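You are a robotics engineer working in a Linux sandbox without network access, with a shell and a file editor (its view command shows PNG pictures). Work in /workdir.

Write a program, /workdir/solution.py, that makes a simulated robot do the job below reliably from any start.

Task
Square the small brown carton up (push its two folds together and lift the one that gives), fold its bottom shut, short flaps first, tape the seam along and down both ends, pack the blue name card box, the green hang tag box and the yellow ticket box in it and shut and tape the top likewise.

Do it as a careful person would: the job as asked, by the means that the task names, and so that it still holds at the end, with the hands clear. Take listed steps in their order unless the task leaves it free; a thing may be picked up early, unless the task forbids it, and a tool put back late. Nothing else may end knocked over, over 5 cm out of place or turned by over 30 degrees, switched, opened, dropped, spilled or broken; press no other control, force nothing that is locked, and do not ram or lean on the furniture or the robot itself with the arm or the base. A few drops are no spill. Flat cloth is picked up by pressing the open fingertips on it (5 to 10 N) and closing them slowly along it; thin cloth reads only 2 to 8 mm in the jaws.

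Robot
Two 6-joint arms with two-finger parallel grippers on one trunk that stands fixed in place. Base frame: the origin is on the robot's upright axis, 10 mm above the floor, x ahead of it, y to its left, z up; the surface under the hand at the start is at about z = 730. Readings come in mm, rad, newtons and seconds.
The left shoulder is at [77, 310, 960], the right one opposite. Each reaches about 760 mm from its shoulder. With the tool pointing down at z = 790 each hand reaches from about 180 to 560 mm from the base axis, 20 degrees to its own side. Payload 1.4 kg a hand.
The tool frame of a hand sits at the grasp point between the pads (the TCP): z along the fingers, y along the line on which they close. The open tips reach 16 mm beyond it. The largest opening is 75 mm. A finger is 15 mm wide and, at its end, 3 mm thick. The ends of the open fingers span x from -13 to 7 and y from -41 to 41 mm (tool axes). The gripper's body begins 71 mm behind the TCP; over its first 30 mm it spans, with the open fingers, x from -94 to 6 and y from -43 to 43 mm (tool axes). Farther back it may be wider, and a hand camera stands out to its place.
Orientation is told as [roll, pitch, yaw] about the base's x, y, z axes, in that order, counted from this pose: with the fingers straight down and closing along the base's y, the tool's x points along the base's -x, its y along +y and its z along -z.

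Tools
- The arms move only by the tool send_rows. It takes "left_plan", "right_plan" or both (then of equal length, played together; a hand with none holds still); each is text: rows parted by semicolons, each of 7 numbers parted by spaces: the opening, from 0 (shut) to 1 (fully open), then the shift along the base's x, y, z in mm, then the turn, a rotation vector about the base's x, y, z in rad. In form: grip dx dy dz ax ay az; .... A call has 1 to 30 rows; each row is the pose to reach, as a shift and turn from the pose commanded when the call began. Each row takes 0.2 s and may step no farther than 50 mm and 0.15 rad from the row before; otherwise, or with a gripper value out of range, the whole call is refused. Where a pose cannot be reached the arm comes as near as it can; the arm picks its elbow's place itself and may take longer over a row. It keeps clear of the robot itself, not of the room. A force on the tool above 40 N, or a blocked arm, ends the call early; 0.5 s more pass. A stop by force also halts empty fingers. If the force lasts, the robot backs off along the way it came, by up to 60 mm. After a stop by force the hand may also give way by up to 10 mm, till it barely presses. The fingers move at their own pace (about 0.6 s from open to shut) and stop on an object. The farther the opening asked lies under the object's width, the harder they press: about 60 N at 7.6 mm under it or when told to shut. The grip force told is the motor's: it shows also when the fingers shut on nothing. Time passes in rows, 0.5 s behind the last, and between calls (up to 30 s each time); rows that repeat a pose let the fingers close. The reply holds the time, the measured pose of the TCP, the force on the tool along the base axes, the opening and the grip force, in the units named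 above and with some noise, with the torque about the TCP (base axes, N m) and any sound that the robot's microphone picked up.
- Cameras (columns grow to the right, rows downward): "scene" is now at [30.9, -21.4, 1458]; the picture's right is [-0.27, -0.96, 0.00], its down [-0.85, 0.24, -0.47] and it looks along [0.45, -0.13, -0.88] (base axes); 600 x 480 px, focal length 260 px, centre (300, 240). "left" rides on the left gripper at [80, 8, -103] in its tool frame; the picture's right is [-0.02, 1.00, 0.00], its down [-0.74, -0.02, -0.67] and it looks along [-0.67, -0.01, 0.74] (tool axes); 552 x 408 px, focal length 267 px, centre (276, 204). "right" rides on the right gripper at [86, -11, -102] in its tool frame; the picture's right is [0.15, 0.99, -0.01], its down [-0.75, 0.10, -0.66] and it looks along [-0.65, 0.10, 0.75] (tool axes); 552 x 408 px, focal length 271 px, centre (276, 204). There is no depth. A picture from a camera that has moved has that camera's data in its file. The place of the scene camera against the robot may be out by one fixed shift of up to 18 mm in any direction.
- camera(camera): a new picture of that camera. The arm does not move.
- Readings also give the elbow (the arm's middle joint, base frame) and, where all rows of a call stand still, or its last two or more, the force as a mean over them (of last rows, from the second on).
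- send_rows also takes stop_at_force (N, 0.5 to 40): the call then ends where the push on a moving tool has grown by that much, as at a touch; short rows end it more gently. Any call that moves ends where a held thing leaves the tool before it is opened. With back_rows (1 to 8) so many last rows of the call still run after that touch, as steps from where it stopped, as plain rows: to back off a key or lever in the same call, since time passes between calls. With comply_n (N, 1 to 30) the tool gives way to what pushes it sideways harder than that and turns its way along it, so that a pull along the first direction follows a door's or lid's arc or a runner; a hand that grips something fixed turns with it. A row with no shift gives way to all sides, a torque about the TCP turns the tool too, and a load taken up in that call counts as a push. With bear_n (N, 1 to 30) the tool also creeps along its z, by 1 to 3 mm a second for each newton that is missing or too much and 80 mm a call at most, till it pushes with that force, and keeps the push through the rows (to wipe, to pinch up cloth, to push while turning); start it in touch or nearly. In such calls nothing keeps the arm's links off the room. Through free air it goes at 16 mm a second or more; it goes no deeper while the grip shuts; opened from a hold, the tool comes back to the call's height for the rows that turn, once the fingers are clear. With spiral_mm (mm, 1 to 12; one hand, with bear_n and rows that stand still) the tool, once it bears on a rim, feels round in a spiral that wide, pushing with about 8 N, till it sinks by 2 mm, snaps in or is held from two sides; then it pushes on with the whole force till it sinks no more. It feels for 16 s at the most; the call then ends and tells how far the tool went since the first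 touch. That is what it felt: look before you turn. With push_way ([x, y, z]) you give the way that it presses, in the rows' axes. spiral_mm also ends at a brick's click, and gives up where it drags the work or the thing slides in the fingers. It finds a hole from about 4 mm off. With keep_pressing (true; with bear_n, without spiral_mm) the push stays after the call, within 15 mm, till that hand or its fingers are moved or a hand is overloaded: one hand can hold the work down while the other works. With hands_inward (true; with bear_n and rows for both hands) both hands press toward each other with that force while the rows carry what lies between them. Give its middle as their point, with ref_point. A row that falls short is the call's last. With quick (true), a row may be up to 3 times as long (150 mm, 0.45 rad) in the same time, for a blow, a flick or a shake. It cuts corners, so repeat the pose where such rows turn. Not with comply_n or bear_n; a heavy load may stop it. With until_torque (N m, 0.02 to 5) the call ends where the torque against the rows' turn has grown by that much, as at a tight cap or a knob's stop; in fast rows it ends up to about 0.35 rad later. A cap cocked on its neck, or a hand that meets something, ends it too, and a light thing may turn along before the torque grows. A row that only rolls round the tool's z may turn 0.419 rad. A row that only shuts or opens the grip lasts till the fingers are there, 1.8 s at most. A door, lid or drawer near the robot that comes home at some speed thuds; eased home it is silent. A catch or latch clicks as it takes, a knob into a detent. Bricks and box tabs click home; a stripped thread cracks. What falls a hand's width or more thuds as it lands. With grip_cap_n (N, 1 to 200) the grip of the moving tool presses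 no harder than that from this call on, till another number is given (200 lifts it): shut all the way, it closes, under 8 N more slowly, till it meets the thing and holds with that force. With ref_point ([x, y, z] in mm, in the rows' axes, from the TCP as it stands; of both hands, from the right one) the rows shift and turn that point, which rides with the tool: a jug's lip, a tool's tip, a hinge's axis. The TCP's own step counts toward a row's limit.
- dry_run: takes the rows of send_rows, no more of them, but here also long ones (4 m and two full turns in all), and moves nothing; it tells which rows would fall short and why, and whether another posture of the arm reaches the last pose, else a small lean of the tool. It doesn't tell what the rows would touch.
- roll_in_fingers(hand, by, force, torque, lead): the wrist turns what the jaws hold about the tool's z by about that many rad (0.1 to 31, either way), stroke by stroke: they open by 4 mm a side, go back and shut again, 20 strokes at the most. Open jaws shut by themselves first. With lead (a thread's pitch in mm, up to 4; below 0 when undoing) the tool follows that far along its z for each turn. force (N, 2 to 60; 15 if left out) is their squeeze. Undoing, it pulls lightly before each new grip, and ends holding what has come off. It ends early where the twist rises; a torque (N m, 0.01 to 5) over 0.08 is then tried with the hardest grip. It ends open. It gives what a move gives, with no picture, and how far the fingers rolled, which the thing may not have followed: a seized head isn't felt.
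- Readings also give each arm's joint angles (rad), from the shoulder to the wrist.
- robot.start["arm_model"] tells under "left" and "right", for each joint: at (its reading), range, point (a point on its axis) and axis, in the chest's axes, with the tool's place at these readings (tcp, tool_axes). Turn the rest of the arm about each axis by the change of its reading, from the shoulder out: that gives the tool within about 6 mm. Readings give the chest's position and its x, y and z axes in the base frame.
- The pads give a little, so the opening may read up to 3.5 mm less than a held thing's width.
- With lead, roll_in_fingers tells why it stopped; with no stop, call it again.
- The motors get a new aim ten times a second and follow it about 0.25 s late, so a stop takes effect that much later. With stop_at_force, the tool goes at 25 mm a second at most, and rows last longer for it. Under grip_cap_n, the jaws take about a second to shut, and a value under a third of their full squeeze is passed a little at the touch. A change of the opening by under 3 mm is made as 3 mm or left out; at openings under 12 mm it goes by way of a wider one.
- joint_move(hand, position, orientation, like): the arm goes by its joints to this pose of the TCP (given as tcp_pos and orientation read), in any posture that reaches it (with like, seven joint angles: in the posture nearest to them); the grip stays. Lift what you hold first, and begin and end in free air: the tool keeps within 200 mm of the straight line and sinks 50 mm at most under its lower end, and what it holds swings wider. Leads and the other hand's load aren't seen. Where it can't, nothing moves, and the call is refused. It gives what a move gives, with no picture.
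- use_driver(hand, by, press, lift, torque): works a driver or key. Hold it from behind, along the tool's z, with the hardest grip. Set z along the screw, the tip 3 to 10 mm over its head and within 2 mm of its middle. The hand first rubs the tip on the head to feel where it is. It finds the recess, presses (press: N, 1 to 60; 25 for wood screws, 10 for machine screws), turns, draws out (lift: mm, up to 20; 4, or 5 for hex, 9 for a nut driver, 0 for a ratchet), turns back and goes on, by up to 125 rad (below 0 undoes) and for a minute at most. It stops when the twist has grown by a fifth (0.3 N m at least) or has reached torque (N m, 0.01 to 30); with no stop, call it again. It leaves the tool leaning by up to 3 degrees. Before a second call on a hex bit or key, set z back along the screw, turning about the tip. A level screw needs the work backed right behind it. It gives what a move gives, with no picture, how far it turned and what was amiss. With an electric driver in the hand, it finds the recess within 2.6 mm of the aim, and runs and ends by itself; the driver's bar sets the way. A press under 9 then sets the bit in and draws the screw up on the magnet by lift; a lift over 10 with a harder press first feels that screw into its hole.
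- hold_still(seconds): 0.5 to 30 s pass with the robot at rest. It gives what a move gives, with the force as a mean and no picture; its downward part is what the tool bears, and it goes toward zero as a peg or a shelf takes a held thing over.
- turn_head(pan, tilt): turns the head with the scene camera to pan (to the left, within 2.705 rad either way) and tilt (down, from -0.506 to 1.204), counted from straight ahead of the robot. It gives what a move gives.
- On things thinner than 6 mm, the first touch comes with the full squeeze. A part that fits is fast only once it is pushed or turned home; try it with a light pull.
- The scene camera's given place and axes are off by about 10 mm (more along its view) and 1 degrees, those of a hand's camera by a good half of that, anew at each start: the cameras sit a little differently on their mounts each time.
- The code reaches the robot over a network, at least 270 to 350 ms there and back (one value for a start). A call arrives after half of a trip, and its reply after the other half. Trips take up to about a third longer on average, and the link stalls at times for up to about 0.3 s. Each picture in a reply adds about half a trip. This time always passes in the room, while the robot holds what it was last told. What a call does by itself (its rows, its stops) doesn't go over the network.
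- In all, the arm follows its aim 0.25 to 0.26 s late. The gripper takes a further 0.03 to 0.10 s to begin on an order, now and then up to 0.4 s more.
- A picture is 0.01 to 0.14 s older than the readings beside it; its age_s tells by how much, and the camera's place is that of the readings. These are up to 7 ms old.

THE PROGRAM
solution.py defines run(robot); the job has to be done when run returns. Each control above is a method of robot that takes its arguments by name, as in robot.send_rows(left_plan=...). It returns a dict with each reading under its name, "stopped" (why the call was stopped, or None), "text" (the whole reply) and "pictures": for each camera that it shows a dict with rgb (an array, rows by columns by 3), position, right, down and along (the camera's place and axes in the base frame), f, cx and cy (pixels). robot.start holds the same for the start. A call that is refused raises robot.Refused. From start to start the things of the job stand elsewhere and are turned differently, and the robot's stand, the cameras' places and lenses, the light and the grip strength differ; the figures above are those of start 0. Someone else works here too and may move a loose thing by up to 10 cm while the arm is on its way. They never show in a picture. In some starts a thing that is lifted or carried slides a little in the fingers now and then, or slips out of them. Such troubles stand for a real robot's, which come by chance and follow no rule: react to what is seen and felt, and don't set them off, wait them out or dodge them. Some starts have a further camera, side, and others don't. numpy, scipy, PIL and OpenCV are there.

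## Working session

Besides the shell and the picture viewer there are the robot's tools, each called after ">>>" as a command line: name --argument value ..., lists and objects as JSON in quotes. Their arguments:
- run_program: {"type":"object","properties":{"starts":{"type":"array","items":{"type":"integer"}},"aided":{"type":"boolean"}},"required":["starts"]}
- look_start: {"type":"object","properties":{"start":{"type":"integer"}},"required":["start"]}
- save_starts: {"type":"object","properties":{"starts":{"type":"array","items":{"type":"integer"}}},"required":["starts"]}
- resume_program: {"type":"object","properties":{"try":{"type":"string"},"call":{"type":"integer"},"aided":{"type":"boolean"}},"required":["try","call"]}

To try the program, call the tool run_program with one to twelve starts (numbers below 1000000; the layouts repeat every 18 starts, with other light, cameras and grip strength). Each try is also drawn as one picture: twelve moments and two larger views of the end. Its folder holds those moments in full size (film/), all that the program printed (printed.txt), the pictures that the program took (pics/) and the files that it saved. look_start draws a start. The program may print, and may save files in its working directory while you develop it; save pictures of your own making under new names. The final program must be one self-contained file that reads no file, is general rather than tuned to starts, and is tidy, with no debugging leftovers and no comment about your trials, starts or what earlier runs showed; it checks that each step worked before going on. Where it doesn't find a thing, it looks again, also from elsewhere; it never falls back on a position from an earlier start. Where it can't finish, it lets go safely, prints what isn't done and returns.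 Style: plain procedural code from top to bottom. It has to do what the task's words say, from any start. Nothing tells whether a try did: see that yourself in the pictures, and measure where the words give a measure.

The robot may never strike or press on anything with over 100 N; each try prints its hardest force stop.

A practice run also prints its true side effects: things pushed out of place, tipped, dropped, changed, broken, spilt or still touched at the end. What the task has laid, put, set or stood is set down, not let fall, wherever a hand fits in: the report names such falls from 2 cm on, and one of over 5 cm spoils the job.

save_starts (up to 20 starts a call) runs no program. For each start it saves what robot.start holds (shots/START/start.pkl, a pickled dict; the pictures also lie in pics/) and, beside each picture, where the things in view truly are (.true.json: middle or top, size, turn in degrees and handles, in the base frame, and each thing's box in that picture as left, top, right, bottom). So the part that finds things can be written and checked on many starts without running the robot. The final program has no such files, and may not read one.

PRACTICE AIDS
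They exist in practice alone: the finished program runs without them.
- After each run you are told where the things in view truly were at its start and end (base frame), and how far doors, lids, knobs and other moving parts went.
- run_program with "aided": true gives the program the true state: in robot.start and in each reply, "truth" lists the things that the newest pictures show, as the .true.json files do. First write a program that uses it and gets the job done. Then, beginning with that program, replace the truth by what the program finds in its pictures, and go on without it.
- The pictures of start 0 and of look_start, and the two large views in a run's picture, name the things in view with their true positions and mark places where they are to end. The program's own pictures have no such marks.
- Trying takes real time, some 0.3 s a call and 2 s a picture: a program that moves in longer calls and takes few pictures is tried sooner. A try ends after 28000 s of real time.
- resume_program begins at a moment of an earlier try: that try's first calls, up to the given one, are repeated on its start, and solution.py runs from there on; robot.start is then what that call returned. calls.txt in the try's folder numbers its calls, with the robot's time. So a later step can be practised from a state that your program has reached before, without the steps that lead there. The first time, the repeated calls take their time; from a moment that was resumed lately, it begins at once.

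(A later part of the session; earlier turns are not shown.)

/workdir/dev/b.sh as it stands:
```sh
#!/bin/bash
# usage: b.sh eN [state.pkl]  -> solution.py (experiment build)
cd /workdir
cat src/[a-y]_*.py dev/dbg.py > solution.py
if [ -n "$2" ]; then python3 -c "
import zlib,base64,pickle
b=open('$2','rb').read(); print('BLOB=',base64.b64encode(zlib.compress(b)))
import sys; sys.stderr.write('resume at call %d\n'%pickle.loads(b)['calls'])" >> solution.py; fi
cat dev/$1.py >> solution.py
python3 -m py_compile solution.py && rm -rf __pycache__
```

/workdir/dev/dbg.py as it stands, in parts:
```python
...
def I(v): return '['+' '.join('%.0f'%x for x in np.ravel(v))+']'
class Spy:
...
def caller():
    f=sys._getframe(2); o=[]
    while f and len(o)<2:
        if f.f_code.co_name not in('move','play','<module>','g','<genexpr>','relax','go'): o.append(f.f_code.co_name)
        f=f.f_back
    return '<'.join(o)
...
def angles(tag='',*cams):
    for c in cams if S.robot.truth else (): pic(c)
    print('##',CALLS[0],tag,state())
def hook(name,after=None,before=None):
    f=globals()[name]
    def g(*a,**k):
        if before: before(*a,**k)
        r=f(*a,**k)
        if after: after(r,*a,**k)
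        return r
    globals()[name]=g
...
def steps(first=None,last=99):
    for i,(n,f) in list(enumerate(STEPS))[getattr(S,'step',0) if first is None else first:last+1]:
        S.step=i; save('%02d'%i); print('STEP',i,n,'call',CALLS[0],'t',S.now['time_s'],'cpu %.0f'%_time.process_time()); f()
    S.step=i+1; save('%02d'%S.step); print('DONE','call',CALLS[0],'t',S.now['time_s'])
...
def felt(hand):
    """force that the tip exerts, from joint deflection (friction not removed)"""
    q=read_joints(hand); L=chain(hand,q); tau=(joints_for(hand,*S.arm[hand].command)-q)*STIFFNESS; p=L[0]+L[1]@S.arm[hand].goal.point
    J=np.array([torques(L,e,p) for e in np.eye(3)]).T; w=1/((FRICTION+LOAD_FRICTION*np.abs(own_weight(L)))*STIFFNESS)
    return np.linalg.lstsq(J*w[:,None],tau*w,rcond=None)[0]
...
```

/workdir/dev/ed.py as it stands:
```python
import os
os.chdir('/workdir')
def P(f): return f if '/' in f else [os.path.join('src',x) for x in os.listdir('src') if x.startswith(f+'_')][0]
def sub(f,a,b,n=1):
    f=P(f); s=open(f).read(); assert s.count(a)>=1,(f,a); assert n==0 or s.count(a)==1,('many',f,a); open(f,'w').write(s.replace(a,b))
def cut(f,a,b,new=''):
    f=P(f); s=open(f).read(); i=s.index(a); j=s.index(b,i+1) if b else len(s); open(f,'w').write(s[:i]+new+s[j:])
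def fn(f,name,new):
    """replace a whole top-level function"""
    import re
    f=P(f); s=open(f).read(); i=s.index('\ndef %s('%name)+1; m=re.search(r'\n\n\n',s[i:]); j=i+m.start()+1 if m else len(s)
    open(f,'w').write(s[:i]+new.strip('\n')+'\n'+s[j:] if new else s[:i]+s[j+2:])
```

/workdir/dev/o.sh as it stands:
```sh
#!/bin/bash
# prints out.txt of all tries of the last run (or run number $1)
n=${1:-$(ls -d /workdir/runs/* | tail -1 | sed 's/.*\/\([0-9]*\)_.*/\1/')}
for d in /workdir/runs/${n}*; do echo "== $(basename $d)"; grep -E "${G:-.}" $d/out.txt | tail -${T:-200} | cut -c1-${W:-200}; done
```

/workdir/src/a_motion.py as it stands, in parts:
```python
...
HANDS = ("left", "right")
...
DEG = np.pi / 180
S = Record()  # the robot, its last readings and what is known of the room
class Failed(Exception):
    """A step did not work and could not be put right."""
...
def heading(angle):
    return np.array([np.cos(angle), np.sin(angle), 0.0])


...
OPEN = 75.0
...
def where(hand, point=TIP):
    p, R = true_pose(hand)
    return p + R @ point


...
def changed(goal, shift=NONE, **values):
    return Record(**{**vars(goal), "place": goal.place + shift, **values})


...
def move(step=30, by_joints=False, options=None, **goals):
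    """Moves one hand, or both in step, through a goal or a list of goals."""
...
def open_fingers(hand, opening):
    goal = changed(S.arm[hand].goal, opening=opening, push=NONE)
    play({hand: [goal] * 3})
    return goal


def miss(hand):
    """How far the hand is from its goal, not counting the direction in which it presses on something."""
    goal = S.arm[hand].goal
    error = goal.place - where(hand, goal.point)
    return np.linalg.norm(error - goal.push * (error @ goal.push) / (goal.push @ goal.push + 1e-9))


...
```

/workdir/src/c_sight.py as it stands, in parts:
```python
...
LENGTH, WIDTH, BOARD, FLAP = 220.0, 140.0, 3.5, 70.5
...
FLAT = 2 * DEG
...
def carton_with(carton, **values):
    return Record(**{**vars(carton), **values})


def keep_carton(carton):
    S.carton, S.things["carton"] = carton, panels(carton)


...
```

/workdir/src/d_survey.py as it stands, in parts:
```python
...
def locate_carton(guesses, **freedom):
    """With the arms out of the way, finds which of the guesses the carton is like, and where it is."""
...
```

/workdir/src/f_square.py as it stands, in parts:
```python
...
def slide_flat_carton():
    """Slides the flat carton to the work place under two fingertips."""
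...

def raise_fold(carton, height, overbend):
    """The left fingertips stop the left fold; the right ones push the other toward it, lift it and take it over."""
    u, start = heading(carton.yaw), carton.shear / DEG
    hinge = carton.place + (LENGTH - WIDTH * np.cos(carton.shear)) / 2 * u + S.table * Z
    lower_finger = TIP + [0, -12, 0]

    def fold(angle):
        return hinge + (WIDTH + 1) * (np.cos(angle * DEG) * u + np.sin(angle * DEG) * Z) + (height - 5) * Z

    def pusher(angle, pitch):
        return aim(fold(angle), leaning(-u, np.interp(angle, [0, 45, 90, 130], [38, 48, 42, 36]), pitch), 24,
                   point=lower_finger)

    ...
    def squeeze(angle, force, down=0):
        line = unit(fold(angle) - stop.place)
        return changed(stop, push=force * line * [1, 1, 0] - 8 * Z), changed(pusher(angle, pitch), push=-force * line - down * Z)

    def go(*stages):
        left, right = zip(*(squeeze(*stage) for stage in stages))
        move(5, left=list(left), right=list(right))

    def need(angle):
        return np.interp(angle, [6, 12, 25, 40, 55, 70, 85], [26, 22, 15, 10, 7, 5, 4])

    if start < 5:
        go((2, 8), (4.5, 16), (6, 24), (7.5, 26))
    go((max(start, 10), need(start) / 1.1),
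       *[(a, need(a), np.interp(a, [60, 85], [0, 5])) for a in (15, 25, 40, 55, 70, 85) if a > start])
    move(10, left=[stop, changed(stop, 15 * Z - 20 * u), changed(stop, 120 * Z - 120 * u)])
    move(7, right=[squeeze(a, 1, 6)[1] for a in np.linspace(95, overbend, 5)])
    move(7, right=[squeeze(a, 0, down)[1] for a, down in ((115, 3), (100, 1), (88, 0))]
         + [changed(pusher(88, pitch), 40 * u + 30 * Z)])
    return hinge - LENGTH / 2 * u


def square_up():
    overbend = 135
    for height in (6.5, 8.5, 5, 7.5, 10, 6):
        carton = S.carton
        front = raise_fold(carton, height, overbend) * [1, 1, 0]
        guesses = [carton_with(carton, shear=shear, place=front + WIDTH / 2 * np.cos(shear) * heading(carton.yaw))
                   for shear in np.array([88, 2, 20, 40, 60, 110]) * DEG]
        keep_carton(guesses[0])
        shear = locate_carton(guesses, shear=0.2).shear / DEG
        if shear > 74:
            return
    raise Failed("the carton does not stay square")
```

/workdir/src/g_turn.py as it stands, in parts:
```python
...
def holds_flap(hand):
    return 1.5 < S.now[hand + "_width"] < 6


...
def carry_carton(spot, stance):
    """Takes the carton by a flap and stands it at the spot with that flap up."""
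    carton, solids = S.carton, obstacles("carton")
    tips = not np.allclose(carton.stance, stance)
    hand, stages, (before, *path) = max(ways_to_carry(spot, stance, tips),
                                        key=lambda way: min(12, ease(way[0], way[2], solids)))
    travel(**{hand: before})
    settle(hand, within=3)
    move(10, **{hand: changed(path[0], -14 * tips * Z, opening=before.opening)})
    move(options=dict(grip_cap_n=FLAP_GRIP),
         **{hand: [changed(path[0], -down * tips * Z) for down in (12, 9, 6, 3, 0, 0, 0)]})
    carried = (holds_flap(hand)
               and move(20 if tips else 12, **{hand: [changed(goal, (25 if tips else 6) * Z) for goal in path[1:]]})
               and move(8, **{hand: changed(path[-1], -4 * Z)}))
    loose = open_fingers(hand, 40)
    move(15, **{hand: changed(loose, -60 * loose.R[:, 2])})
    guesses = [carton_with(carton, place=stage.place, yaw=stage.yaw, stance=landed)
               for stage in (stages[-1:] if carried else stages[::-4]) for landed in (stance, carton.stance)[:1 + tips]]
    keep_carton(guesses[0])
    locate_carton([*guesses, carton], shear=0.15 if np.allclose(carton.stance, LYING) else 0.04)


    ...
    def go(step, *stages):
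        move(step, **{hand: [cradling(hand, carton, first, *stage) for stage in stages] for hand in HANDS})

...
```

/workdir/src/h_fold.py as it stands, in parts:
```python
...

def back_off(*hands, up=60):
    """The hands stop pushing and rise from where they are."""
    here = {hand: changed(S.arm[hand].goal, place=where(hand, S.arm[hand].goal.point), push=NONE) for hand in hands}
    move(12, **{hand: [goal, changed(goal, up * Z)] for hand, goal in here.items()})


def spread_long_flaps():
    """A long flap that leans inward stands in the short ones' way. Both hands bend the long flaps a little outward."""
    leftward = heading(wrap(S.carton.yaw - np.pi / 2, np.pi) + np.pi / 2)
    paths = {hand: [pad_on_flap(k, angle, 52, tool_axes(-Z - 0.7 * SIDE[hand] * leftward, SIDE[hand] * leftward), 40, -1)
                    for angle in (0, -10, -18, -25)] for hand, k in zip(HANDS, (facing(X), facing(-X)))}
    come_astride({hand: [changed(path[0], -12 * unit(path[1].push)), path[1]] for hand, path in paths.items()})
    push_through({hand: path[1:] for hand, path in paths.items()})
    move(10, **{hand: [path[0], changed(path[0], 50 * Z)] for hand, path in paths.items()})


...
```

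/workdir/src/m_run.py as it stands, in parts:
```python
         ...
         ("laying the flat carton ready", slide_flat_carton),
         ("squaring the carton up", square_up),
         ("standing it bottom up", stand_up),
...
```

```bash
cd /workdir && cat src/c_sight.py
```

```text
# ---------------------------------------------------------------- fitting outlines to pictures

CORNERS = np.array([[a, b, c] for a in (-1, 1) for b in (-1, 1) for c in (-1, 1)], float)
TIP_CORNER = TIP + [3, 0, 0]
EDGES = [(axis, np.insert([a, b], axis, 0.0)) for axis in range(3) for a in (-1.0, 1.0) for b in (-1.0, 1.0)]


def corners(solid):
    return solid.middle + (CORNERS * solid.half) @ solid.R.T


def in_sight(view, points, margin=6):
    """Which points lie in the picture and are not hidden by the robot."""
    pixels = project(view, points)
    rays = points - view.place
    length = np.linalg.norm(rays, axis=-1)
    seen = (rays @ view.axes[:, 2] > 40) & (pixels > 3).all(-1) & (pixels < np.array(view.rgb.shape[1::-1]) - 4).all(-1)
    for ball in np.vstack(view.arms):
        d = ball[:3] - view.place
        if d @ d > 75 ** 2:
            along = rays @ d / length
            seen &= (along < 0) | (along > length + ball[3]) | (d @ d - along ** 2 > (ball[3] + margin) ** 2)
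    if view.place[2] > 880:
        seen &= view.place[0] + rays[..., 0] * np.minimum(1, (view.place[2] - 870) / np.maximum(-rays[..., 2], 1)) > 168
    return seen


def silhouette(view, solids):
    mask = np.zeros(view.rgb.shape[:2], np.uint8)
    for solid in solids:
        pixels = np.clip(project(view, corners(solid)), -3000, 3000)
        cv2.fillConvexPoly(mask, cv2.convexHull(np.round(pixels * 16).astype(np.int32)), 1, shift=4)
    return mask.astype(np.float32)


def outline(view, solids, spacing=6):
    """Points on the visible outline of the solids: solid's number, place in its axes, pixel, outward normal."""
    number, local, normals = [], [], []
    for i, solid in enumerate(solids):
        eye = (view.place - solid.middle) @ solid.R
        for axis, signs in EDGES:
            if np.sum(signs * eye > solid.half) == 1 and solid.half[axis] > 6:
                count = max(2, int(2 * solid.half[axis] / spacing))
                points = signs + np.outer(np.linspace(-1, 1, count + 2)[1:-1], np.eye(3)[axis])
                out = cross(np.eye(3)[axis], signs * solid.half - eye)
                out = (solid.R @ out * np.sign(out @ signs)) @ view.axes
                number += [i] * count
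                local += list(points)
                normals += [unit(out[:2])] * count
    number, local, normals = np.array(number), np.array(local), np.array(normals)
    points = placed(solids, number, local)
    pixels = project(view, points)
    beside = sample(silhouette(view, solids), pixels[:, None] + normals[:, None] * np.array([[2], [3.5], [6]]))
    keep = (beside.max(1) < 0.5) & in_sight(view, points)
    return number[keep], local[keep], pixels[keep], normals[keep]


def placed(solids, number, local):
    middle, R, half = (np.array([getattr(solid, key) for solid in solids])[number] for key in ("middle", "R", "half"))
    return middle + np.einsum("nij,nj->ni", R, local * half)


def warmth(view):
    """High on brown card; about zero on the table and on anything grey."""
    if not hasattr(view, "warmth"):
        rgb = cv2.GaussianBlur(view.rgb, (0, 0), 0.7) + 12
        view.warmth = np.log(rgb[..., 0] / rgb[..., 2]) * 0.75 + np.log(rgb[..., 0] / rgb[..., 1]) * 0.25
    return view.warmth


def match_outline(view, solids, radius, signal):
    """For each outline point, the place nearby where the signal falls most steeply outward."""
    number, local, pixels, normals = outline(view, solids)
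    if not len(number):
        return Record(number=number, local=local, pixels=pixels, normals=normals, expected=0)
    steps = np.arange(-radius - 3, radius + 3.1, 0.5)
    line = pixels[:, None] + normals[:, None] * steps[:, None]
    tangent = normals[:, None, ::-1] * [1, -1]
    profile = np.mean([sample(signal(view), line + k * tangent) for k in (-1.5, 0, 1.5)], 0)
    fall = -ndimage.gaussian_filter1d(profile, 2, axis=1, order=1)[:, 5:-5] * 7
    steps = steps[5:-5]
    best = 1 + (fall * (1 - 0.4 * (steps / radius) ** 2))[:, 1:-1].argmax(1)
    a, b, c = (fall[np.arange(len(best)), best + k] for k in (-1, 0, 1))
    good = (b > 0.12) & (b >= a) & (b >= c)
    found = pixels + normals * (steps[best] + 0.25 * (c - a) / np.maximum(2 * b - a - c, 1e-6))[:, None]
    return Record(number=number[good], local=local[good], pixels=found[good], normals=normals[good],
                  expected=len(number))


def fit(views, model, start, spread, radii, signal=warmth):
    """Parameters, near the start, at which model(parameters) has the outline that the views show.

    Also gives the share of the outline that is found where the model has it."""
    start, spread = np.array(start, float), np.array(spread, float)

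    def misses(z):
        solids = model(start + z * spread)
        return np.concatenate([np.sum((project(view, placed(solids, m.number, m.local)) - m.pixels) * m.normals, 1)
                               for view, m in zip(views, matches)])

    z = np.zeros(len(start))
    for radius in radii:
        solids = model(start + z * spread)
        matches = [match_outline(view, solids, radius, signal) for view in views]
        miss = misses(z)
        slope = np.column_stack([(misses(z + 0.01 * e) - miss) / 0.01 for e in np.eye(len(z))])
        change = np.zeros(len(z))
        for scale in np.linspace(radius, max(0.5, radius / 5), 6):
            weight = 1 / (1 + ((miss + slope @ change) / scale) ** 2) / (1.5 + scale) ** 2
            change = -np.linalg.solve(slope.T * weight @ slope + np.eye(len(z)), slope.T @ (weight * miss) + z)
        z = z + change
    return start + z * spread, np.sum(np.abs(misses(z)) < 1.5) / max(1, sum(m.expected for m in matches))


# ---------------------------------------------------------------- the carton's shape
# Carton axes: x along the long walls, y from the front wall to the back wall, z toward the bottom flaps.

LENGTH, WIDTH, BOARD, FLAP = 220.0, 140.0, 3.5, 70.5
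LONG_HALF, SHORT_HALF = 45.5, 42.0  # half the height of a long wall, of a short wall
FLAT = 2 * DEG
BOTTOM, TOP = 0, 1
LYING, BOTTOM_UP, ON_END, TOP_UP = turn(np.pi / 2 * X), np.eye(3), turn(np.pi / 2 * Y), turn(np.pi * Y)


def carton_axes(carton):
    return turn(carton.yaw * Z) @ carton.stance


def panels(carton):
    """The carton resting on the table: for front, right, back and left in turn the wall, bottom flap and top flap."""
    a, b = LENGTH / 2 * X, WIDTH / 2 * heading(carton.shear)
    hinges = [-a - b, a - b, a + b, b - a, -a - b]
    parts = []
    for k in range(4):
        along, middle = unit(hinges[k + 1] - hinges[k]), (hinges[k] + hinges[k + 1]) / 2
        inward = cross(Z, along)
        middle = middle - BOARD / 2 * inward
        length, half = (WIDTH, SHORT_HALF) if k % 2 else (LENGTH, LONG_HALF)
        parts.append((middle, np.column_stack([along, inward, Z]), [length, BOARD, 2 * half]))
        for end, up in ((BOTTOM, Z), (TOP, -Z)):
            out = np.cos(carton.flaps[end, k]) * up + np.sin(carton.flaps[end, k]) * inward
            parts.append((middle + half * up + FLAP / 2 * out, np.column_stack([along, cross(out, along), out]),
                          [length - 5, BOARD, FLAP]))
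    R = carton_axes(carton)
    solids = [block(R @ middle, R @ axes, size) for middle, axes, size in parts]
    bearing_parts = solids if abs(R[2, 2]) > 0.1 else solids[::3]
    origin = np.r_[carton.place[:2], S.table - min(corners(solid)[:, 2].min() for solid in bearing_parts)]
    return [block(origin + solid.middle, solid.R, 2 * solid.half) for solid in solids]


def tape_strips(carton, end):
    """The tape along one seam and down both short walls, as thin solids with y pointing into the carton."""
    walls = panels(carton)[::3]
    along, out = walls[0].R[:, 0], walls[0].R[:, 2] * (1 if end == BOTTOM else -1)
    seam = block((walls[0].middle + walls[2].middle) / 2 + (LONG_HALF + BOARD) * out,
                 np.column_stack([along, -out, cross(out, along)]), [LENGTH, 0, TAPE_WIDTH])
    return [seam] + [block(wall.middle + 22 * out - BOARD / 2 * wall.R[:, 1], wall.R, [TAPE_WIDTH, 0, 48])
                     for wall in walls[1::2]]


def carton_with(carton, **values):
    return Record(**{**vars(carton), **values})


def keep_carton(carton):
    S.carton, S.things["carton"] = carton, panels(carton)


# ---------------------------------------------------------------- finding things on the table

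CELL = 3.0
MAP = np.stack(np.meshgrid(np.arange(110, 960, CELL), np.arange(-900, 620, CELL), indexing="ij"), -1)


def colours(rgb, seen=True):
    """Red and blue against green (logs, grey is 0) and brightness."""
    rgb = rgb / S.grey + 2
    return Record(red=np.log(rgb[..., 0] / rgb[..., 1]), blue=np.log(rgb[..., 2] / rgb[..., 1]), light=rgb[..., 1],
                  seen=seen)


def top_view(view, height):
    """The picture laid out on a level plane."""
    points = np.dstack([MAP, np.full(MAP.shape[:2], height)])
    return colours(sample(view.rgb, project(view, points)), in_sight(view, points, 4))


def inland(points):
    """How far these points lie inside the table's edge."""
    cells = np.clip(np.round((points[..., :2] - MAP[0, 0]) / CELL).astype(int), 0, np.array(MAP.shape[:2]) - 1)
    return S.inland[cells[..., 0], cells[..., 1]]


def best_place(layers, yaws, allowed=True):
    """Where a pattern fits best. layers: pairs of a map and a function that gives the pattern's weight at (x, y)."""
    best = -np.inf, None, None
    reach = max(size for _, _, size in layers)
    x, y = np.meshgrid(*[CELL * np.arange(-int(reach / CELL), int(reach / CELL) + 1)] * 2, indexing="ij")
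    for yaw in yaws:
        u, v = np.cos(yaw) * x + np.sin(yaw) * y, np.cos(yaw) * y - np.sin(yaw) * x
        score = 0
        for image, pattern, _ in layers:
            weight = pattern(u, v).astype(np.float32)
            score = score + cv2.filter2D(image.astype(np.float32), -1, weight / weight.sum(),
                                         borderType=cv2.BORDER_CONSTANT) / len(layers)
        score = np.where(allowed, score, -9)
        cell = np.unravel_index(score.argmax(), score.shape)
        if score[cell] > best[0]:
            best = score[cell], np.r_[MAP[cell], 0], yaw
    return best


def patch(x0, x1, y0, y1):
    return lambda x, y: (x > x0) & (x < x1) & (y > y0) & (y < y1)


def is_table(top):
    return top.seen & (top.red < -0.08) & (top.red > -0.33) & (top.blue < -0.02) & (top.blue > -0.33)


def is_card(top):
    return top.seen & (top.red > 0.1) & (top.red < 0.33) & (top.blue < -0.18) & (top.blue > -0.6)


def is_tape(top):
    return top.seen & (top.red > 0.26) & (top.red < 0.55) & (top.blue < -0.52)


def find_table(view):
    """Takes grey from the robot's base plate, then finds the table's top and the leaflet that stands on it."""
    plate = np.array([[[x, y, 866] for x in (90, 110, 130) for y in (-130, -90, 60, 100)]], float)
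    S.grey = np.median(sample(view.rgb, project(view, plate))[0], 0)
    S.grey /= S.grey[1]
    top = top_view(view, S.table)
    parts, count = ndimage.label(ndimage.binary_opening(is_table(top), iterations=3))
    if not count:
        raise Failed("the table is not seen")
    sizes = np.bincount(parts.ravel())[1:]
    green = np.isin(parts, 1 + np.flatnonzero(sizes > 0.08 * sizes.max()))
    hull = cv2.convexHull(np.argwhere(green)[:, ::-1].astype(np.int32))
    S.inland = CELL * ndimage.distance_transform_edt(cv2.fillConvexPoly(np.zeros(green.shape, np.uint8), hull, 1))
    paper = top.seen & (top.red > -0.06) & (S.inland > 0)
    white = paper & (top.red < 0.09) & (np.abs(top.blue) < 0.14) & (top.light > 0.85 * np.median(top.light[green]))
    score, foot, yaw = best_place([(white, patch(0, 22, -210, 210), 250),
                                   (-1.0 * white, patch(-25, 0, -210, 210), 250),
                                   (paper - 1.0 * is_table(top), patch(0, 110, -210, 210), 250)],
                                  np.arange(-40, 41, 2) * DEG, MAP[..., 0] > 450)
    if score < 0.25:
        raise Failed("the leaflet is not seen")
    R = turn(yaw * Z)
    slant = R @ turn(LEAFLET_LEAN * Y)
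    foot[2] = S.table
    S.things["leaflet"] = [block(foot + slant @ [10, 0, 145], slant, [30, 440, 290]),
                           block(foot + R @ [145, 0, 130], R, [100, 440, 260])]


LEAFLET_LEAN = 20 * DEG


def find_flat_carton(view):
    """The flat carton's place, and its turn but for half a circle."""
    top = top_view(view, S.table + 9)
    score, middle, yaw = best_place([(is_card(top) - 1.0 * is_table(top), patch(-180, 180, -116, 116), 220)],
                                    np.arange(-180, 0, 3) * DEG, S.inland > 30)
    if score < 0.45:
        return None
    return Record(place=middle, yaw=yaw, shear=FLAT, flaps=np.zeros((2, 4)), stance=LYING, taped=())


def carton_values(carton):
    return np.r_[carton.place[:2], carton.yaw, carton.shear, carton.flaps.ravel()]


def carton_from(carton, v):
    return carton_with(carton, place=np.r_[v[:2], 0], yaw=v[2], shear=max(FLAT, v[3]), flaps=v[4:].reshape(2, 4))


def leeway(shear=0.0, flaps=0.0):
    """How far the carton's values may have changed."""
    return np.r_[15, 15, 0.1, shear, np.broadcast_to(flaps, (2, 4)).ravel()]


def refit_carton(views, carton, spread=leeway(), radii=(5, 3, 2)):
    values, share = fit(views, lambda v: panels(carton_from(carton, v)), carton_values(carton), spread, radii)
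    return carton_from(carton, values), share


def drawn_to_card(view, carton, spread):
    """The carton changed so that its silhouette covers most brown card and least else, and how well it does."""
    picture = colours(cv2.GaussianBlur(view.rgb, (0, 0), 0.8))
    card = (2.0 * (is_card(picture) | is_tape(picture)) - 1).astype(np.float32)
    for reach in (70, 15):
        shape = silhouette(view, panels(carton))
        x, y, w, h = cv2.boundingRect(shape.astype(np.uint8))
        window = np.pad(card, reach, constant_values=-1)[y:y + h + 2 * reach, x:x + w + 2 * reach]
        best = cv2.minMaxLoc(cv2.matchTemplate(window, shape[y:y + h, x:x + w], cv2.TM_CCORR))[3]
        middle = np.mean([solid.middle for solid in panels(carton)], 0)
        slope = project(view, middle + [X, Y]) - project(view, middle)
        carton = carton_with(carton, place=carton.place + np.r_[np.linalg.solve(slope.T, np.array(best) - reach), 0])
    values, score = carton_values(carton), np.vdot(silhouette(view, panels(carton)), card)
    for size in (2, 1, 1, 1, 0.5, 0.5, 0.5, 0.25, 0.25, 0.25):
        for step in np.diag(size * spread)[spread > 0]:
            for trial in (values + step, values - step):
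                covered = np.vdot(silhouette(view, panels(carton_from(carton, trial))), card)
                if covered > score:
                    values, score = trial, covered
    return carton_from(carton, values), score


def tape_mismatch(view, carton):
    """At how many of the carton's pixels there is tape where none should be, or none where it should."""
    strips = [strip for end in carton.taped for strip in tape_strips(carton, end)
              if strip.R[:, 1] @ (view.place - strip.middle) < 0]
    seen = is_tape(colours(cv2.GaussianBlur(view.rgb, (0, 0), 0.8)))
    return np.vdot(silhouette(view, panels(carton)), np.abs(silhouette(view, strips) - seen))


def slot_darkness(views, carton):
    """How dark the slots between the upper layer's flaps are, where this turn of the flat carton has them."""
    along = heading(carton.yaw)
    rows = np.array([[carton.place + (S.table + 12) * Z + x * along + y * cross(Z, along) for x in np.arange(-56, -23, 2)]
                     for y in (-105, -90, -75, -60, 60, 75, 90, 105)])
    dips = []
    for view in views:
        light = sample(view.rgb[..., 0], project(view, rows))[in_sight(view, rows).all(1)]
        dips += list(1 - light.min(1) / np.median(light, 1))
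    return np.median(dips) if dips else 0


def right_way_round(views, carton):
    return max((carton, carton_with(carton, yaw=wrap(carton.yaw + np.pi))), key=lambda c: slot_darkness(views, c))


def between_fingertips(views, camera):
    """The middle between the open fingertips' near corners, in the camera's axes."""
    eye = Record(place=camera.place, axes=camera.axes, f=views[0].f, centre=views[0].centre)
    light = np.percentile([view.rgb.max(2) for view in views], 65, axis=0)
    steps = np.arange(-30, 30.1, 0.25)
    rays = []
    for side in (-1, 1):
        tip, root = project(eye, TIP_CORNER + [[0, 38.3 * side, 0], [0, 40.3 * side, -20]])
        along = unit(tip - root)
        grid = tip + steps[:, None, None] * along + steps[:, None] * along[::-1] * [-1, 1]
        window = sample(light, grid)
        parts = ndimage.label(window < np.percentile(window, [4, 60]).mean())[0]
        cells = np.argwhere(parts == 1 + np.bincount(parts[:8].ravel(), minlength=2)[1:].argmax())
        end = cells[:, 0].max()
        pixel = grid[end, int(round(cells[cells[:, 0] > end - 10, 1].mean()))]
        rays.append(np.r_[(pixel - eye.centre) / eye.f, 1])
    depths = np.linalg.lstsq(np.c_[-rays[0], rays[1]], 76.6 * camera.axes[1], rcond=None)[0]
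    return depths @ rays / 2


def calibrate(views, carton):
    """Fits the joints' offsets, the cameras' errors and the table's height to views of the flat carton."""
    arm_spread = np.r_[np.array([0.4, 0.4, 0.4, 2.5, 2.5, 2.5]) * DEG, 7, 7, 7, 0.3, 0.3, 0.5, [0.4 * DEG] * 3]
    tips = {hand: between_fingertips([view for view in views if view.name == hand], S.camera[hand]) for hand in HANDS}

    def model(v):
        S.table, S.camera["scene"].error = v[3], v[4:10]
        for hand, part in zip(HANDS, (v[10:25], v[25:40])):
            camera = S.camera[hand]
            misplaced = (TIP_CORNER - camera.place) @ camera.axes - turn(part[12:]) @ tips[hand]
            camera.error = part[9:] + np.r_[misplaced, NONE]
            S.arm[hand].offset, S.arm[hand].shift = part[:6], part[6:9]
        for view in views:
            located(view)
        keep_carton(carton_with(carton, place=np.r_[v[:2], 0], yaw=v[2]))
        return S.things["carton"]

    return fit(views, model, np.r_[carton.place[:2], carton.yaw, 740, np.zeros(36)],
               np.r_[20, 20, 0.1, 12, 8, 8, 10, [0.8 * DEG] * 3, arm_spread, arm_spread],
               (45, 35, 25, 16, 10, 6, 4, 3, 2))[1]



# ---------------------------------------------------------------- the three boxes

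BOX_SIZE = np.array([97.0, 57.5, 34.5])
BOX_COLOURS = {"blue name card box": lambda top: (top.blue > 0.14) & (top.red < -0.1),
               "green hang tag box": lambda top: (top.red + top.blue < -0.55) & (top.red < -0.28),
               "yellow ticket box": lambda top: (top.blue < -0.3 - 1.5 * top.red) & (np.abs(top.red - 0.1) < 0.17)}


def unlike_table(view):
    """Zero on the table, lit or in shadow, and high on all else."""
    if not hasattr(view, "unlike_table"):
        rgb = cv2.GaussianBlur(view.rgb, (0, 0), 0.7) + 2
        tint = np.log(rgb[..., ::2] / rgb[..., 1:2])
        top = top_view(view, S.table)
        table = is_table(top) & (S.inland > 0)
        usual = np.median([top.red[table], top.blue[table]], 1) if table.sum() > 300 else [-0.16, -0.14]
        view.unlike_table = np.clip(2.5 * np.linalg.norm(tint - usual - np.log(S.grey[::2]), axis=2) - 0.1, 0, 0.45)
    return view.unlike_table


def box_at(values):
    return block([values[0], values[1], S.table + values[5] / 2], turn(values[2] * Z), values[3:])


def spot_box(view, name):
    """Roughly where the view has this box on the table: x, y and turn."""
    top = top_view(view, S.table + 28)
    colour = top.seen & BOX_COLOURS[name](top)
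    lid, label = patch(-50, 50, -30, 30), patch(-38, 38, -19, 19)
    white = top.seen & (np.abs(top.red) < 0.1) & (np.abs(top.blue) < 0.2) & ~is_table(top)
    score, middle, yaw = best_place([(colour, lambda x, y: lid(x, y) & ~label(x, y), 60),
                                     ((colour | white) - 1.0 * is_table(top), lid, 60)],
                                    np.arange(0, 180, 6) * DEG,
                                    (S.inland > 0) & (ndimage.uniform_filter(1.0 * colour, 33) > 0.04))
    return np.r_[middle[:2], yaw] if score > 0.4 else None


def refit_box(views, values, radii):
    return fit(views, lambda v: [box_at(v)], np.r_[values[:3], BOX_SIZE], [15, 15, 0.15, 5, 3, 2], radii, unlike_table)


# ---------------------------------------------------------------- the tape gun
# Gun axes: x from the handle to the roller, z along the roller. It lies on its side, z up.

GUN_HEIGHT = 29.0
HANDLE = block([-89.5, -17, 0], np.eye(3), [124, 22, 28])
ROLL, ROLL_RADIUS, TAPE_WIDTH = np.array([38.0, 9, 0]), 53.0, 48.0
ROLLER, ROLLER_RADIUS = np.array([141.5, -50.5, 0]), 12.0


def redness(view):
    if not hasattr(view, "redness"):
        rgb = cv2.GaussianBlur(view.rgb, (0, 0), 0.7) / S.grey + 4
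        view.redness = np.clip(np.log(rgb[..., 0] / rgb[..., 1]), -0.1, 0.5)
    return view.redness


def gun_parts(place, R):
    """The handle, and the roll as a polygon."""
    across = 2 * ROLL_RADIUS * np.array([np.cos(np.pi / 16), np.sin(np.pi / 16)]) * 1.01
    roll = [block(place + R @ ROLL, R @ turn(k * np.pi / 8 * Z), [*across, TAPE_WIDTH]) for k in range(8)]
    return [block(place + R @ HANDLE.middle, R @ HANDLE.R, 2 * HANDLE.half), *roll]


def gun_lying(values):
    return np.r_[values[:2], S.table + GUN_HEIGHT], turn(values[2] * Z)


def spot_gun(view):
    """Roughly where the view has the gun on the table: x, y and turn."""
    top = top_view(view, S.table + 42)
    red = top.seen & (top.red > 0.58)
    orange = top.seen & ~red & (top.red > 0.2) & (top.blue < -0.4)

    def ring(inner, outer):
        return lambda x, y: np.abs(2 * np.hypot(x - ROLL[0], y - ROLL[1]) - inner - outer) <= outer - inner

    score, middle, yaw = best_place([(red, patch(-150, -30, -27, -7), 160), (red, ring(0, 33), 160),
                                     (orange, ring(40, 53), 160)], np.arange(-180, 180, 4) * DEG,
                                    ndimage.binary_dilation(S.inland > 0, iterations=30))
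    return np.r_[middle[:2], yaw] if score > 0.5 else None


def refit_gun(views, values, radii):
    return fit(views, lambda v: gun_parts(*gun_lying(v)), values, [15, 15, 0.15], radii, redness)
```

```bash
cd /workdir && cat > /tmp/ed1.py <<'EOF'
exec(open('/workdir/dev/ed.py').read())
sub('c','shear=max(FLAT, v[3])','shear=np.clip(v[3], FLAT, 135 * DEG)')
sub('c','''np.clip(v[3], FLAT, 135 * DEG), flaps=v[4:].reshape(2, 4))''','''np.clip(v[3], FLAT, 135 * DEG),
                       flaps=v[4:].reshape(2, 4))''')
sub('g','return 1.5 < S.now[hand + "_width"] < 6','return S.now[hand + "_width"] > 1.5')
cut('g','    carried = (holds_flap(hand)','    guesses = [carton_with(carton, place=stage.place','''    carried = (holds_flap(hand)
               and move(20 if tips else 12, **{hand: [changed(goal, (25 if tips else 6) * Z) for goal in path[1:]]})
               and move(8, **{hand: changed(path[-1], -4 * Z)}))
    loose = open_fingers(hand, 40 if carried else OPEN)
    move(15, **{hand: changed(loose, -60 * loose.R[:, 2] if carried else loose.R @ before.R.T @ (before.place - path[0].place))})
''')
# back_off belongs with the motions
s=open(P('h')).read(); i=s.index('def back_off'); j=s.index('def spread_long_flaps'); bo=s[i:j]; open(P('h'),'w').write(s[:i]+s[j:])
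sub('a','def miss(hand):',bo+'def miss(hand):')
sub('f','def raise_fold(carton, height, overbend):','def raise_fold(carton, height, most):')
sub('f','''        move(5, left=list(left), right=list(right))

    def need(angle):
        return np.interp(angle, [6, 12, 25, 40, 55, 70, 85], [26, 22, 15, 10, 7, 5, 4])

    if start < 5:
        go((2, 8), (4.5, 16), (6, 24), (7.5, 26))
    go((max(start, 10), need(start) / 1.1),
       *[(a, need(a), np.interp(a, [60, 85], [0, 5])) for a in (15, 25, 40, 55, 70, 85) if a > start])
    move(10, left=[stop, changed(stop, 15 * Z - 20 * u), changed(stop, 120 * Z - 120 * u)])
    move(7, right=[squeeze(a, 1, 6)[1] for a in np.linspace(95, overbend, 5)])
    move(7, right=[squeeze(a, 0, down)[1] for a, down in ((115, 3), (100, 1), (88, 0))]
         + [changed(pusher(88, pitch), 40 * u + 30 * Z)])
    return hinge - LENGTH / 2 * u
''','''        return move(5, left=list(left), right=list(right))

    def need(angle):
        return min(most, np.interp(angle, [6, 12, 25, 40, 55, 70, 85], [26, 22, 15, 10, 7, 5, 4]))

    if ((start >= 5 or go((2, 8), (4.5, 16), (6, most - 2), (7.5, most)))
            and go((max(start, 10), need(start) / 1.1),
                   *[(a, need(a), np.interp(a, [60, 85], [0, 5])) for a in (15, 25, 40, 55, 70, 85) if a > start])):
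        move(10, left=[stop, changed(stop, 15 * Z - 20 * u), changed(stop, 120 * Z - 120 * u)])
        move(7, right=[squeeze(a, 1, 6)[1] for a in range(95, 136, 10)])
        move(7, right=[squeeze(a, 0, down)[1] for a, down in ((115, 3), (100, 1), (88, 0))]
             + [changed(pusher(88, pitch), 40 * u + 30 * Z)])
    else:
        back_off(*HANDS)
    return hinge - LENGTH / 2 * u
''')
fn('f','square_up','''def square_up():
    for height, most in ((6.5, 25), (8.5, 22), (5, 25), (7.5, 20), (10, 26), (6, 23)):
        carton = S.carton
        front = raise_fold(carton, height, most) * [1, 1, 0]
        guesses = [carton_with(carton, shear=shear, place=front + WIDTH / 2 * np.cos(shear) * heading(carton.yaw))
                   for shear in np.array([88, 2, 20, 40, 60, 110]) * DEG]
        keep_carton(guesses[0])
        shear = locate_carton(guesses, shear=0.2).shear / DEG
        if 74 < shear < 110:
            return
        if shear < 10:
            slide_flat_carton()
    raise Failed("the carton does not stay square")
''')
EOF
python3 /tmp/ed1.py && cat > dev/e40.py <<'EOF'
def main(robot):
    def _(r,paths,**k):
        if 'carry_carton' in caller():
            for h in paths: g=S.arm[h].goal; angles(I(g.place)+I(where(h,g.point)-g.place)+I(felt(h))+' w%.1f'%S.now[h+'_width'],'scene')
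    hook('play',_); steps(last=4)
EOF
dev/b.sh e40 runs/076_start57/state_04.pkl
```

```text
resume at call 115
```

>>> resume_program --try "076_start57" --call 115 --aided true

```text
start 57: the program ran to its end; ended at 342 s after 17 calls; force stops 0; side effects: none; picture: runs/078_start57/film.png
truly, at the start (base frame, mm): small brown carton middle [438.0, -60.0, 740.0], turned 18.0 degrees; blue name card box middle [524.0, 152.0, 756.0], turned 93.0 degrees; small brown carton inside top [450.0, -98.0, 812.0], turned 18.0 degrees; green hang tag box middle [353.0, 124.0, 756.0], turned 104.0 degrees; yellow ticket box middle [678.0, 163.0, 756.0], turned -123.0 degrees; small brown carton left wall middle [400.0, -73.0, 747.0], turned to 2.0 degrees (shut 90.0, open 0.0); small brown carton front top flap middle [413.0, 17.0, 740.0], turned to 0.0 degrees (shut 90.0, open 0.0); small brown carton left top flap middle [376.0, 1.0, 747.0], turned to 0.0 degrees (shut 90.0, open 0.0); small brown carton left bottom flap middle [424.0, -146.0, 747.0], turned to 0.0 degrees (shut 90.0, open 0.0); small brown carton front bottom flap middle [463.0, -138.0, 740.0], turned to 0.0 degrees (shut 90.0, open 0.0); small brown carton back top flap middle [546.0, 60.0, 749.0], turned to 0.0 degrees (shut 90.0, open 0.0); small brown carton back wall middle [571.0, -17.0, 749.0], turned to 178.0 degrees (shut 90.0, open 0.0); small brown carton back bottom flap middle [596.0, -95.0, 749.0], turned to 0.0 degrees (shut 90.0, open 0.0)
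truly, at the end (base frame, mm): small brown carton middle [355.0, 31.0, 855.0], turned -90.0 degrees; blue name card box middle [522.0, 263.0, 756.0], turned 176.0 degrees; small brown carton inside top [426.0, 31.0, 895.0], turned -90.0 degrees; green hang tag box middle [378.0, 274.0, 756.0], turned 177.0 degrees; yellow ticket box middle [678.0, 163.0, 756.0], turned -123.0 degrees; small brown carton left bottom flap middle [426.0, 131.0, 932.0], turned to 0.0 degrees (shut 90.0, open 0.0); small brown carton left wall middle [426.0, 131.0, 855.0], turned to 80.5 degrees (shut 90.0, open 0.0); small brown carton right bottom flap middle [425.0, -93.0, 932.0], turned to -0.1 degrees (shut 90.0, open 0.0); red tape gun middle [580.0, -467.0, 767.0], turned -24.0 degrees
truly, parts that move: small brown carton left wall turns from 90 (shut) to 0 (open) degrees: 2 at the start, 2 to 81.6 on the way, 80.5 at the end; small brown carton front top flap turns from 90 (shut) to 0 (open) degrees: 0 at the start, 0 to 1.5 on the way, 1.5 at the end; small brown carton left top flap turns from 90 (shut) to 0 (open) degrees: 0 at the start, 0 to 0.3 on the way, 0.3 at the end; small brown carton left bottom flap turns from 90 (shut) to 0 (open) degrees: 0 at the start, 0 to 0 on the way, 0 at the end; small brown carton front bottom flap turns from 90 (shut) to 0 (open) degrees: 0 at the start, 0 to 0 on the way, 0 at the end; small brown carton back top flap turns from 90 (shut) to 0 (open) degrees: 0 at the start, 0 to 1.5 on the way, 1.3 at the end; small brown carton back wall turns from 90 (shut) to 0 (open) degrees: 178 at the start, 98.4 to 178 on the way, 99.5 at the end; small brown carton back bottom flap turns from 90 (shut) to 0 (open) degrees: 0 at the start,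 -0.6 to 7.2 on the way, 0.9 at the end
```

```bash
cd /workdir && dev/o.sh
```

```text
== 078_start57
STEP 4 standing it bottom up call 115 t 306.7 cpu 0
CARRY_CARTON 115
## 118 [298 -51 914][1 1 -2][-3 2 2] w74.9 C[440 -61 740] y-97 t0 sh=82
## 120 [341 -57 894][-0 1 -1][3 -2 -1] w74.9 C[440 -61 740] y-97 t0 sh=82
## 122 [341 -57 908][-0 0 -3][1 -1 -0] w40.2 C[440 -61 743] y-97 t2 sh=82
## 124 [484 23 980][3 -1 1][-2 2 3] w2.7 C[364 28 856] y-90 t83 sh=81
## 126 [484 23 951][3 -2 13][0 -1 -1] w3.1 C[357 31 855] y-90 t90 bb=7 sh=81
## 128 [484 23 951][2 -2 14][0 -0 -0] w39.8 C[355 31 855] y-90 t90 sh=80
## 130 [478 58 1000][-0 -2 -0][-1 2 3] w39.8 C[355 31 855] y-90 t90 sh=80
SEE 132 BOTTOM_UP [419 17] yaw -92 sh 80 0.66  | C[355 31 855] y-90 t90 sh=80
DONE call 132 t 341.7
```

```bash
cd /workdir && dev/b.sh full
```

```text
(no output)
```

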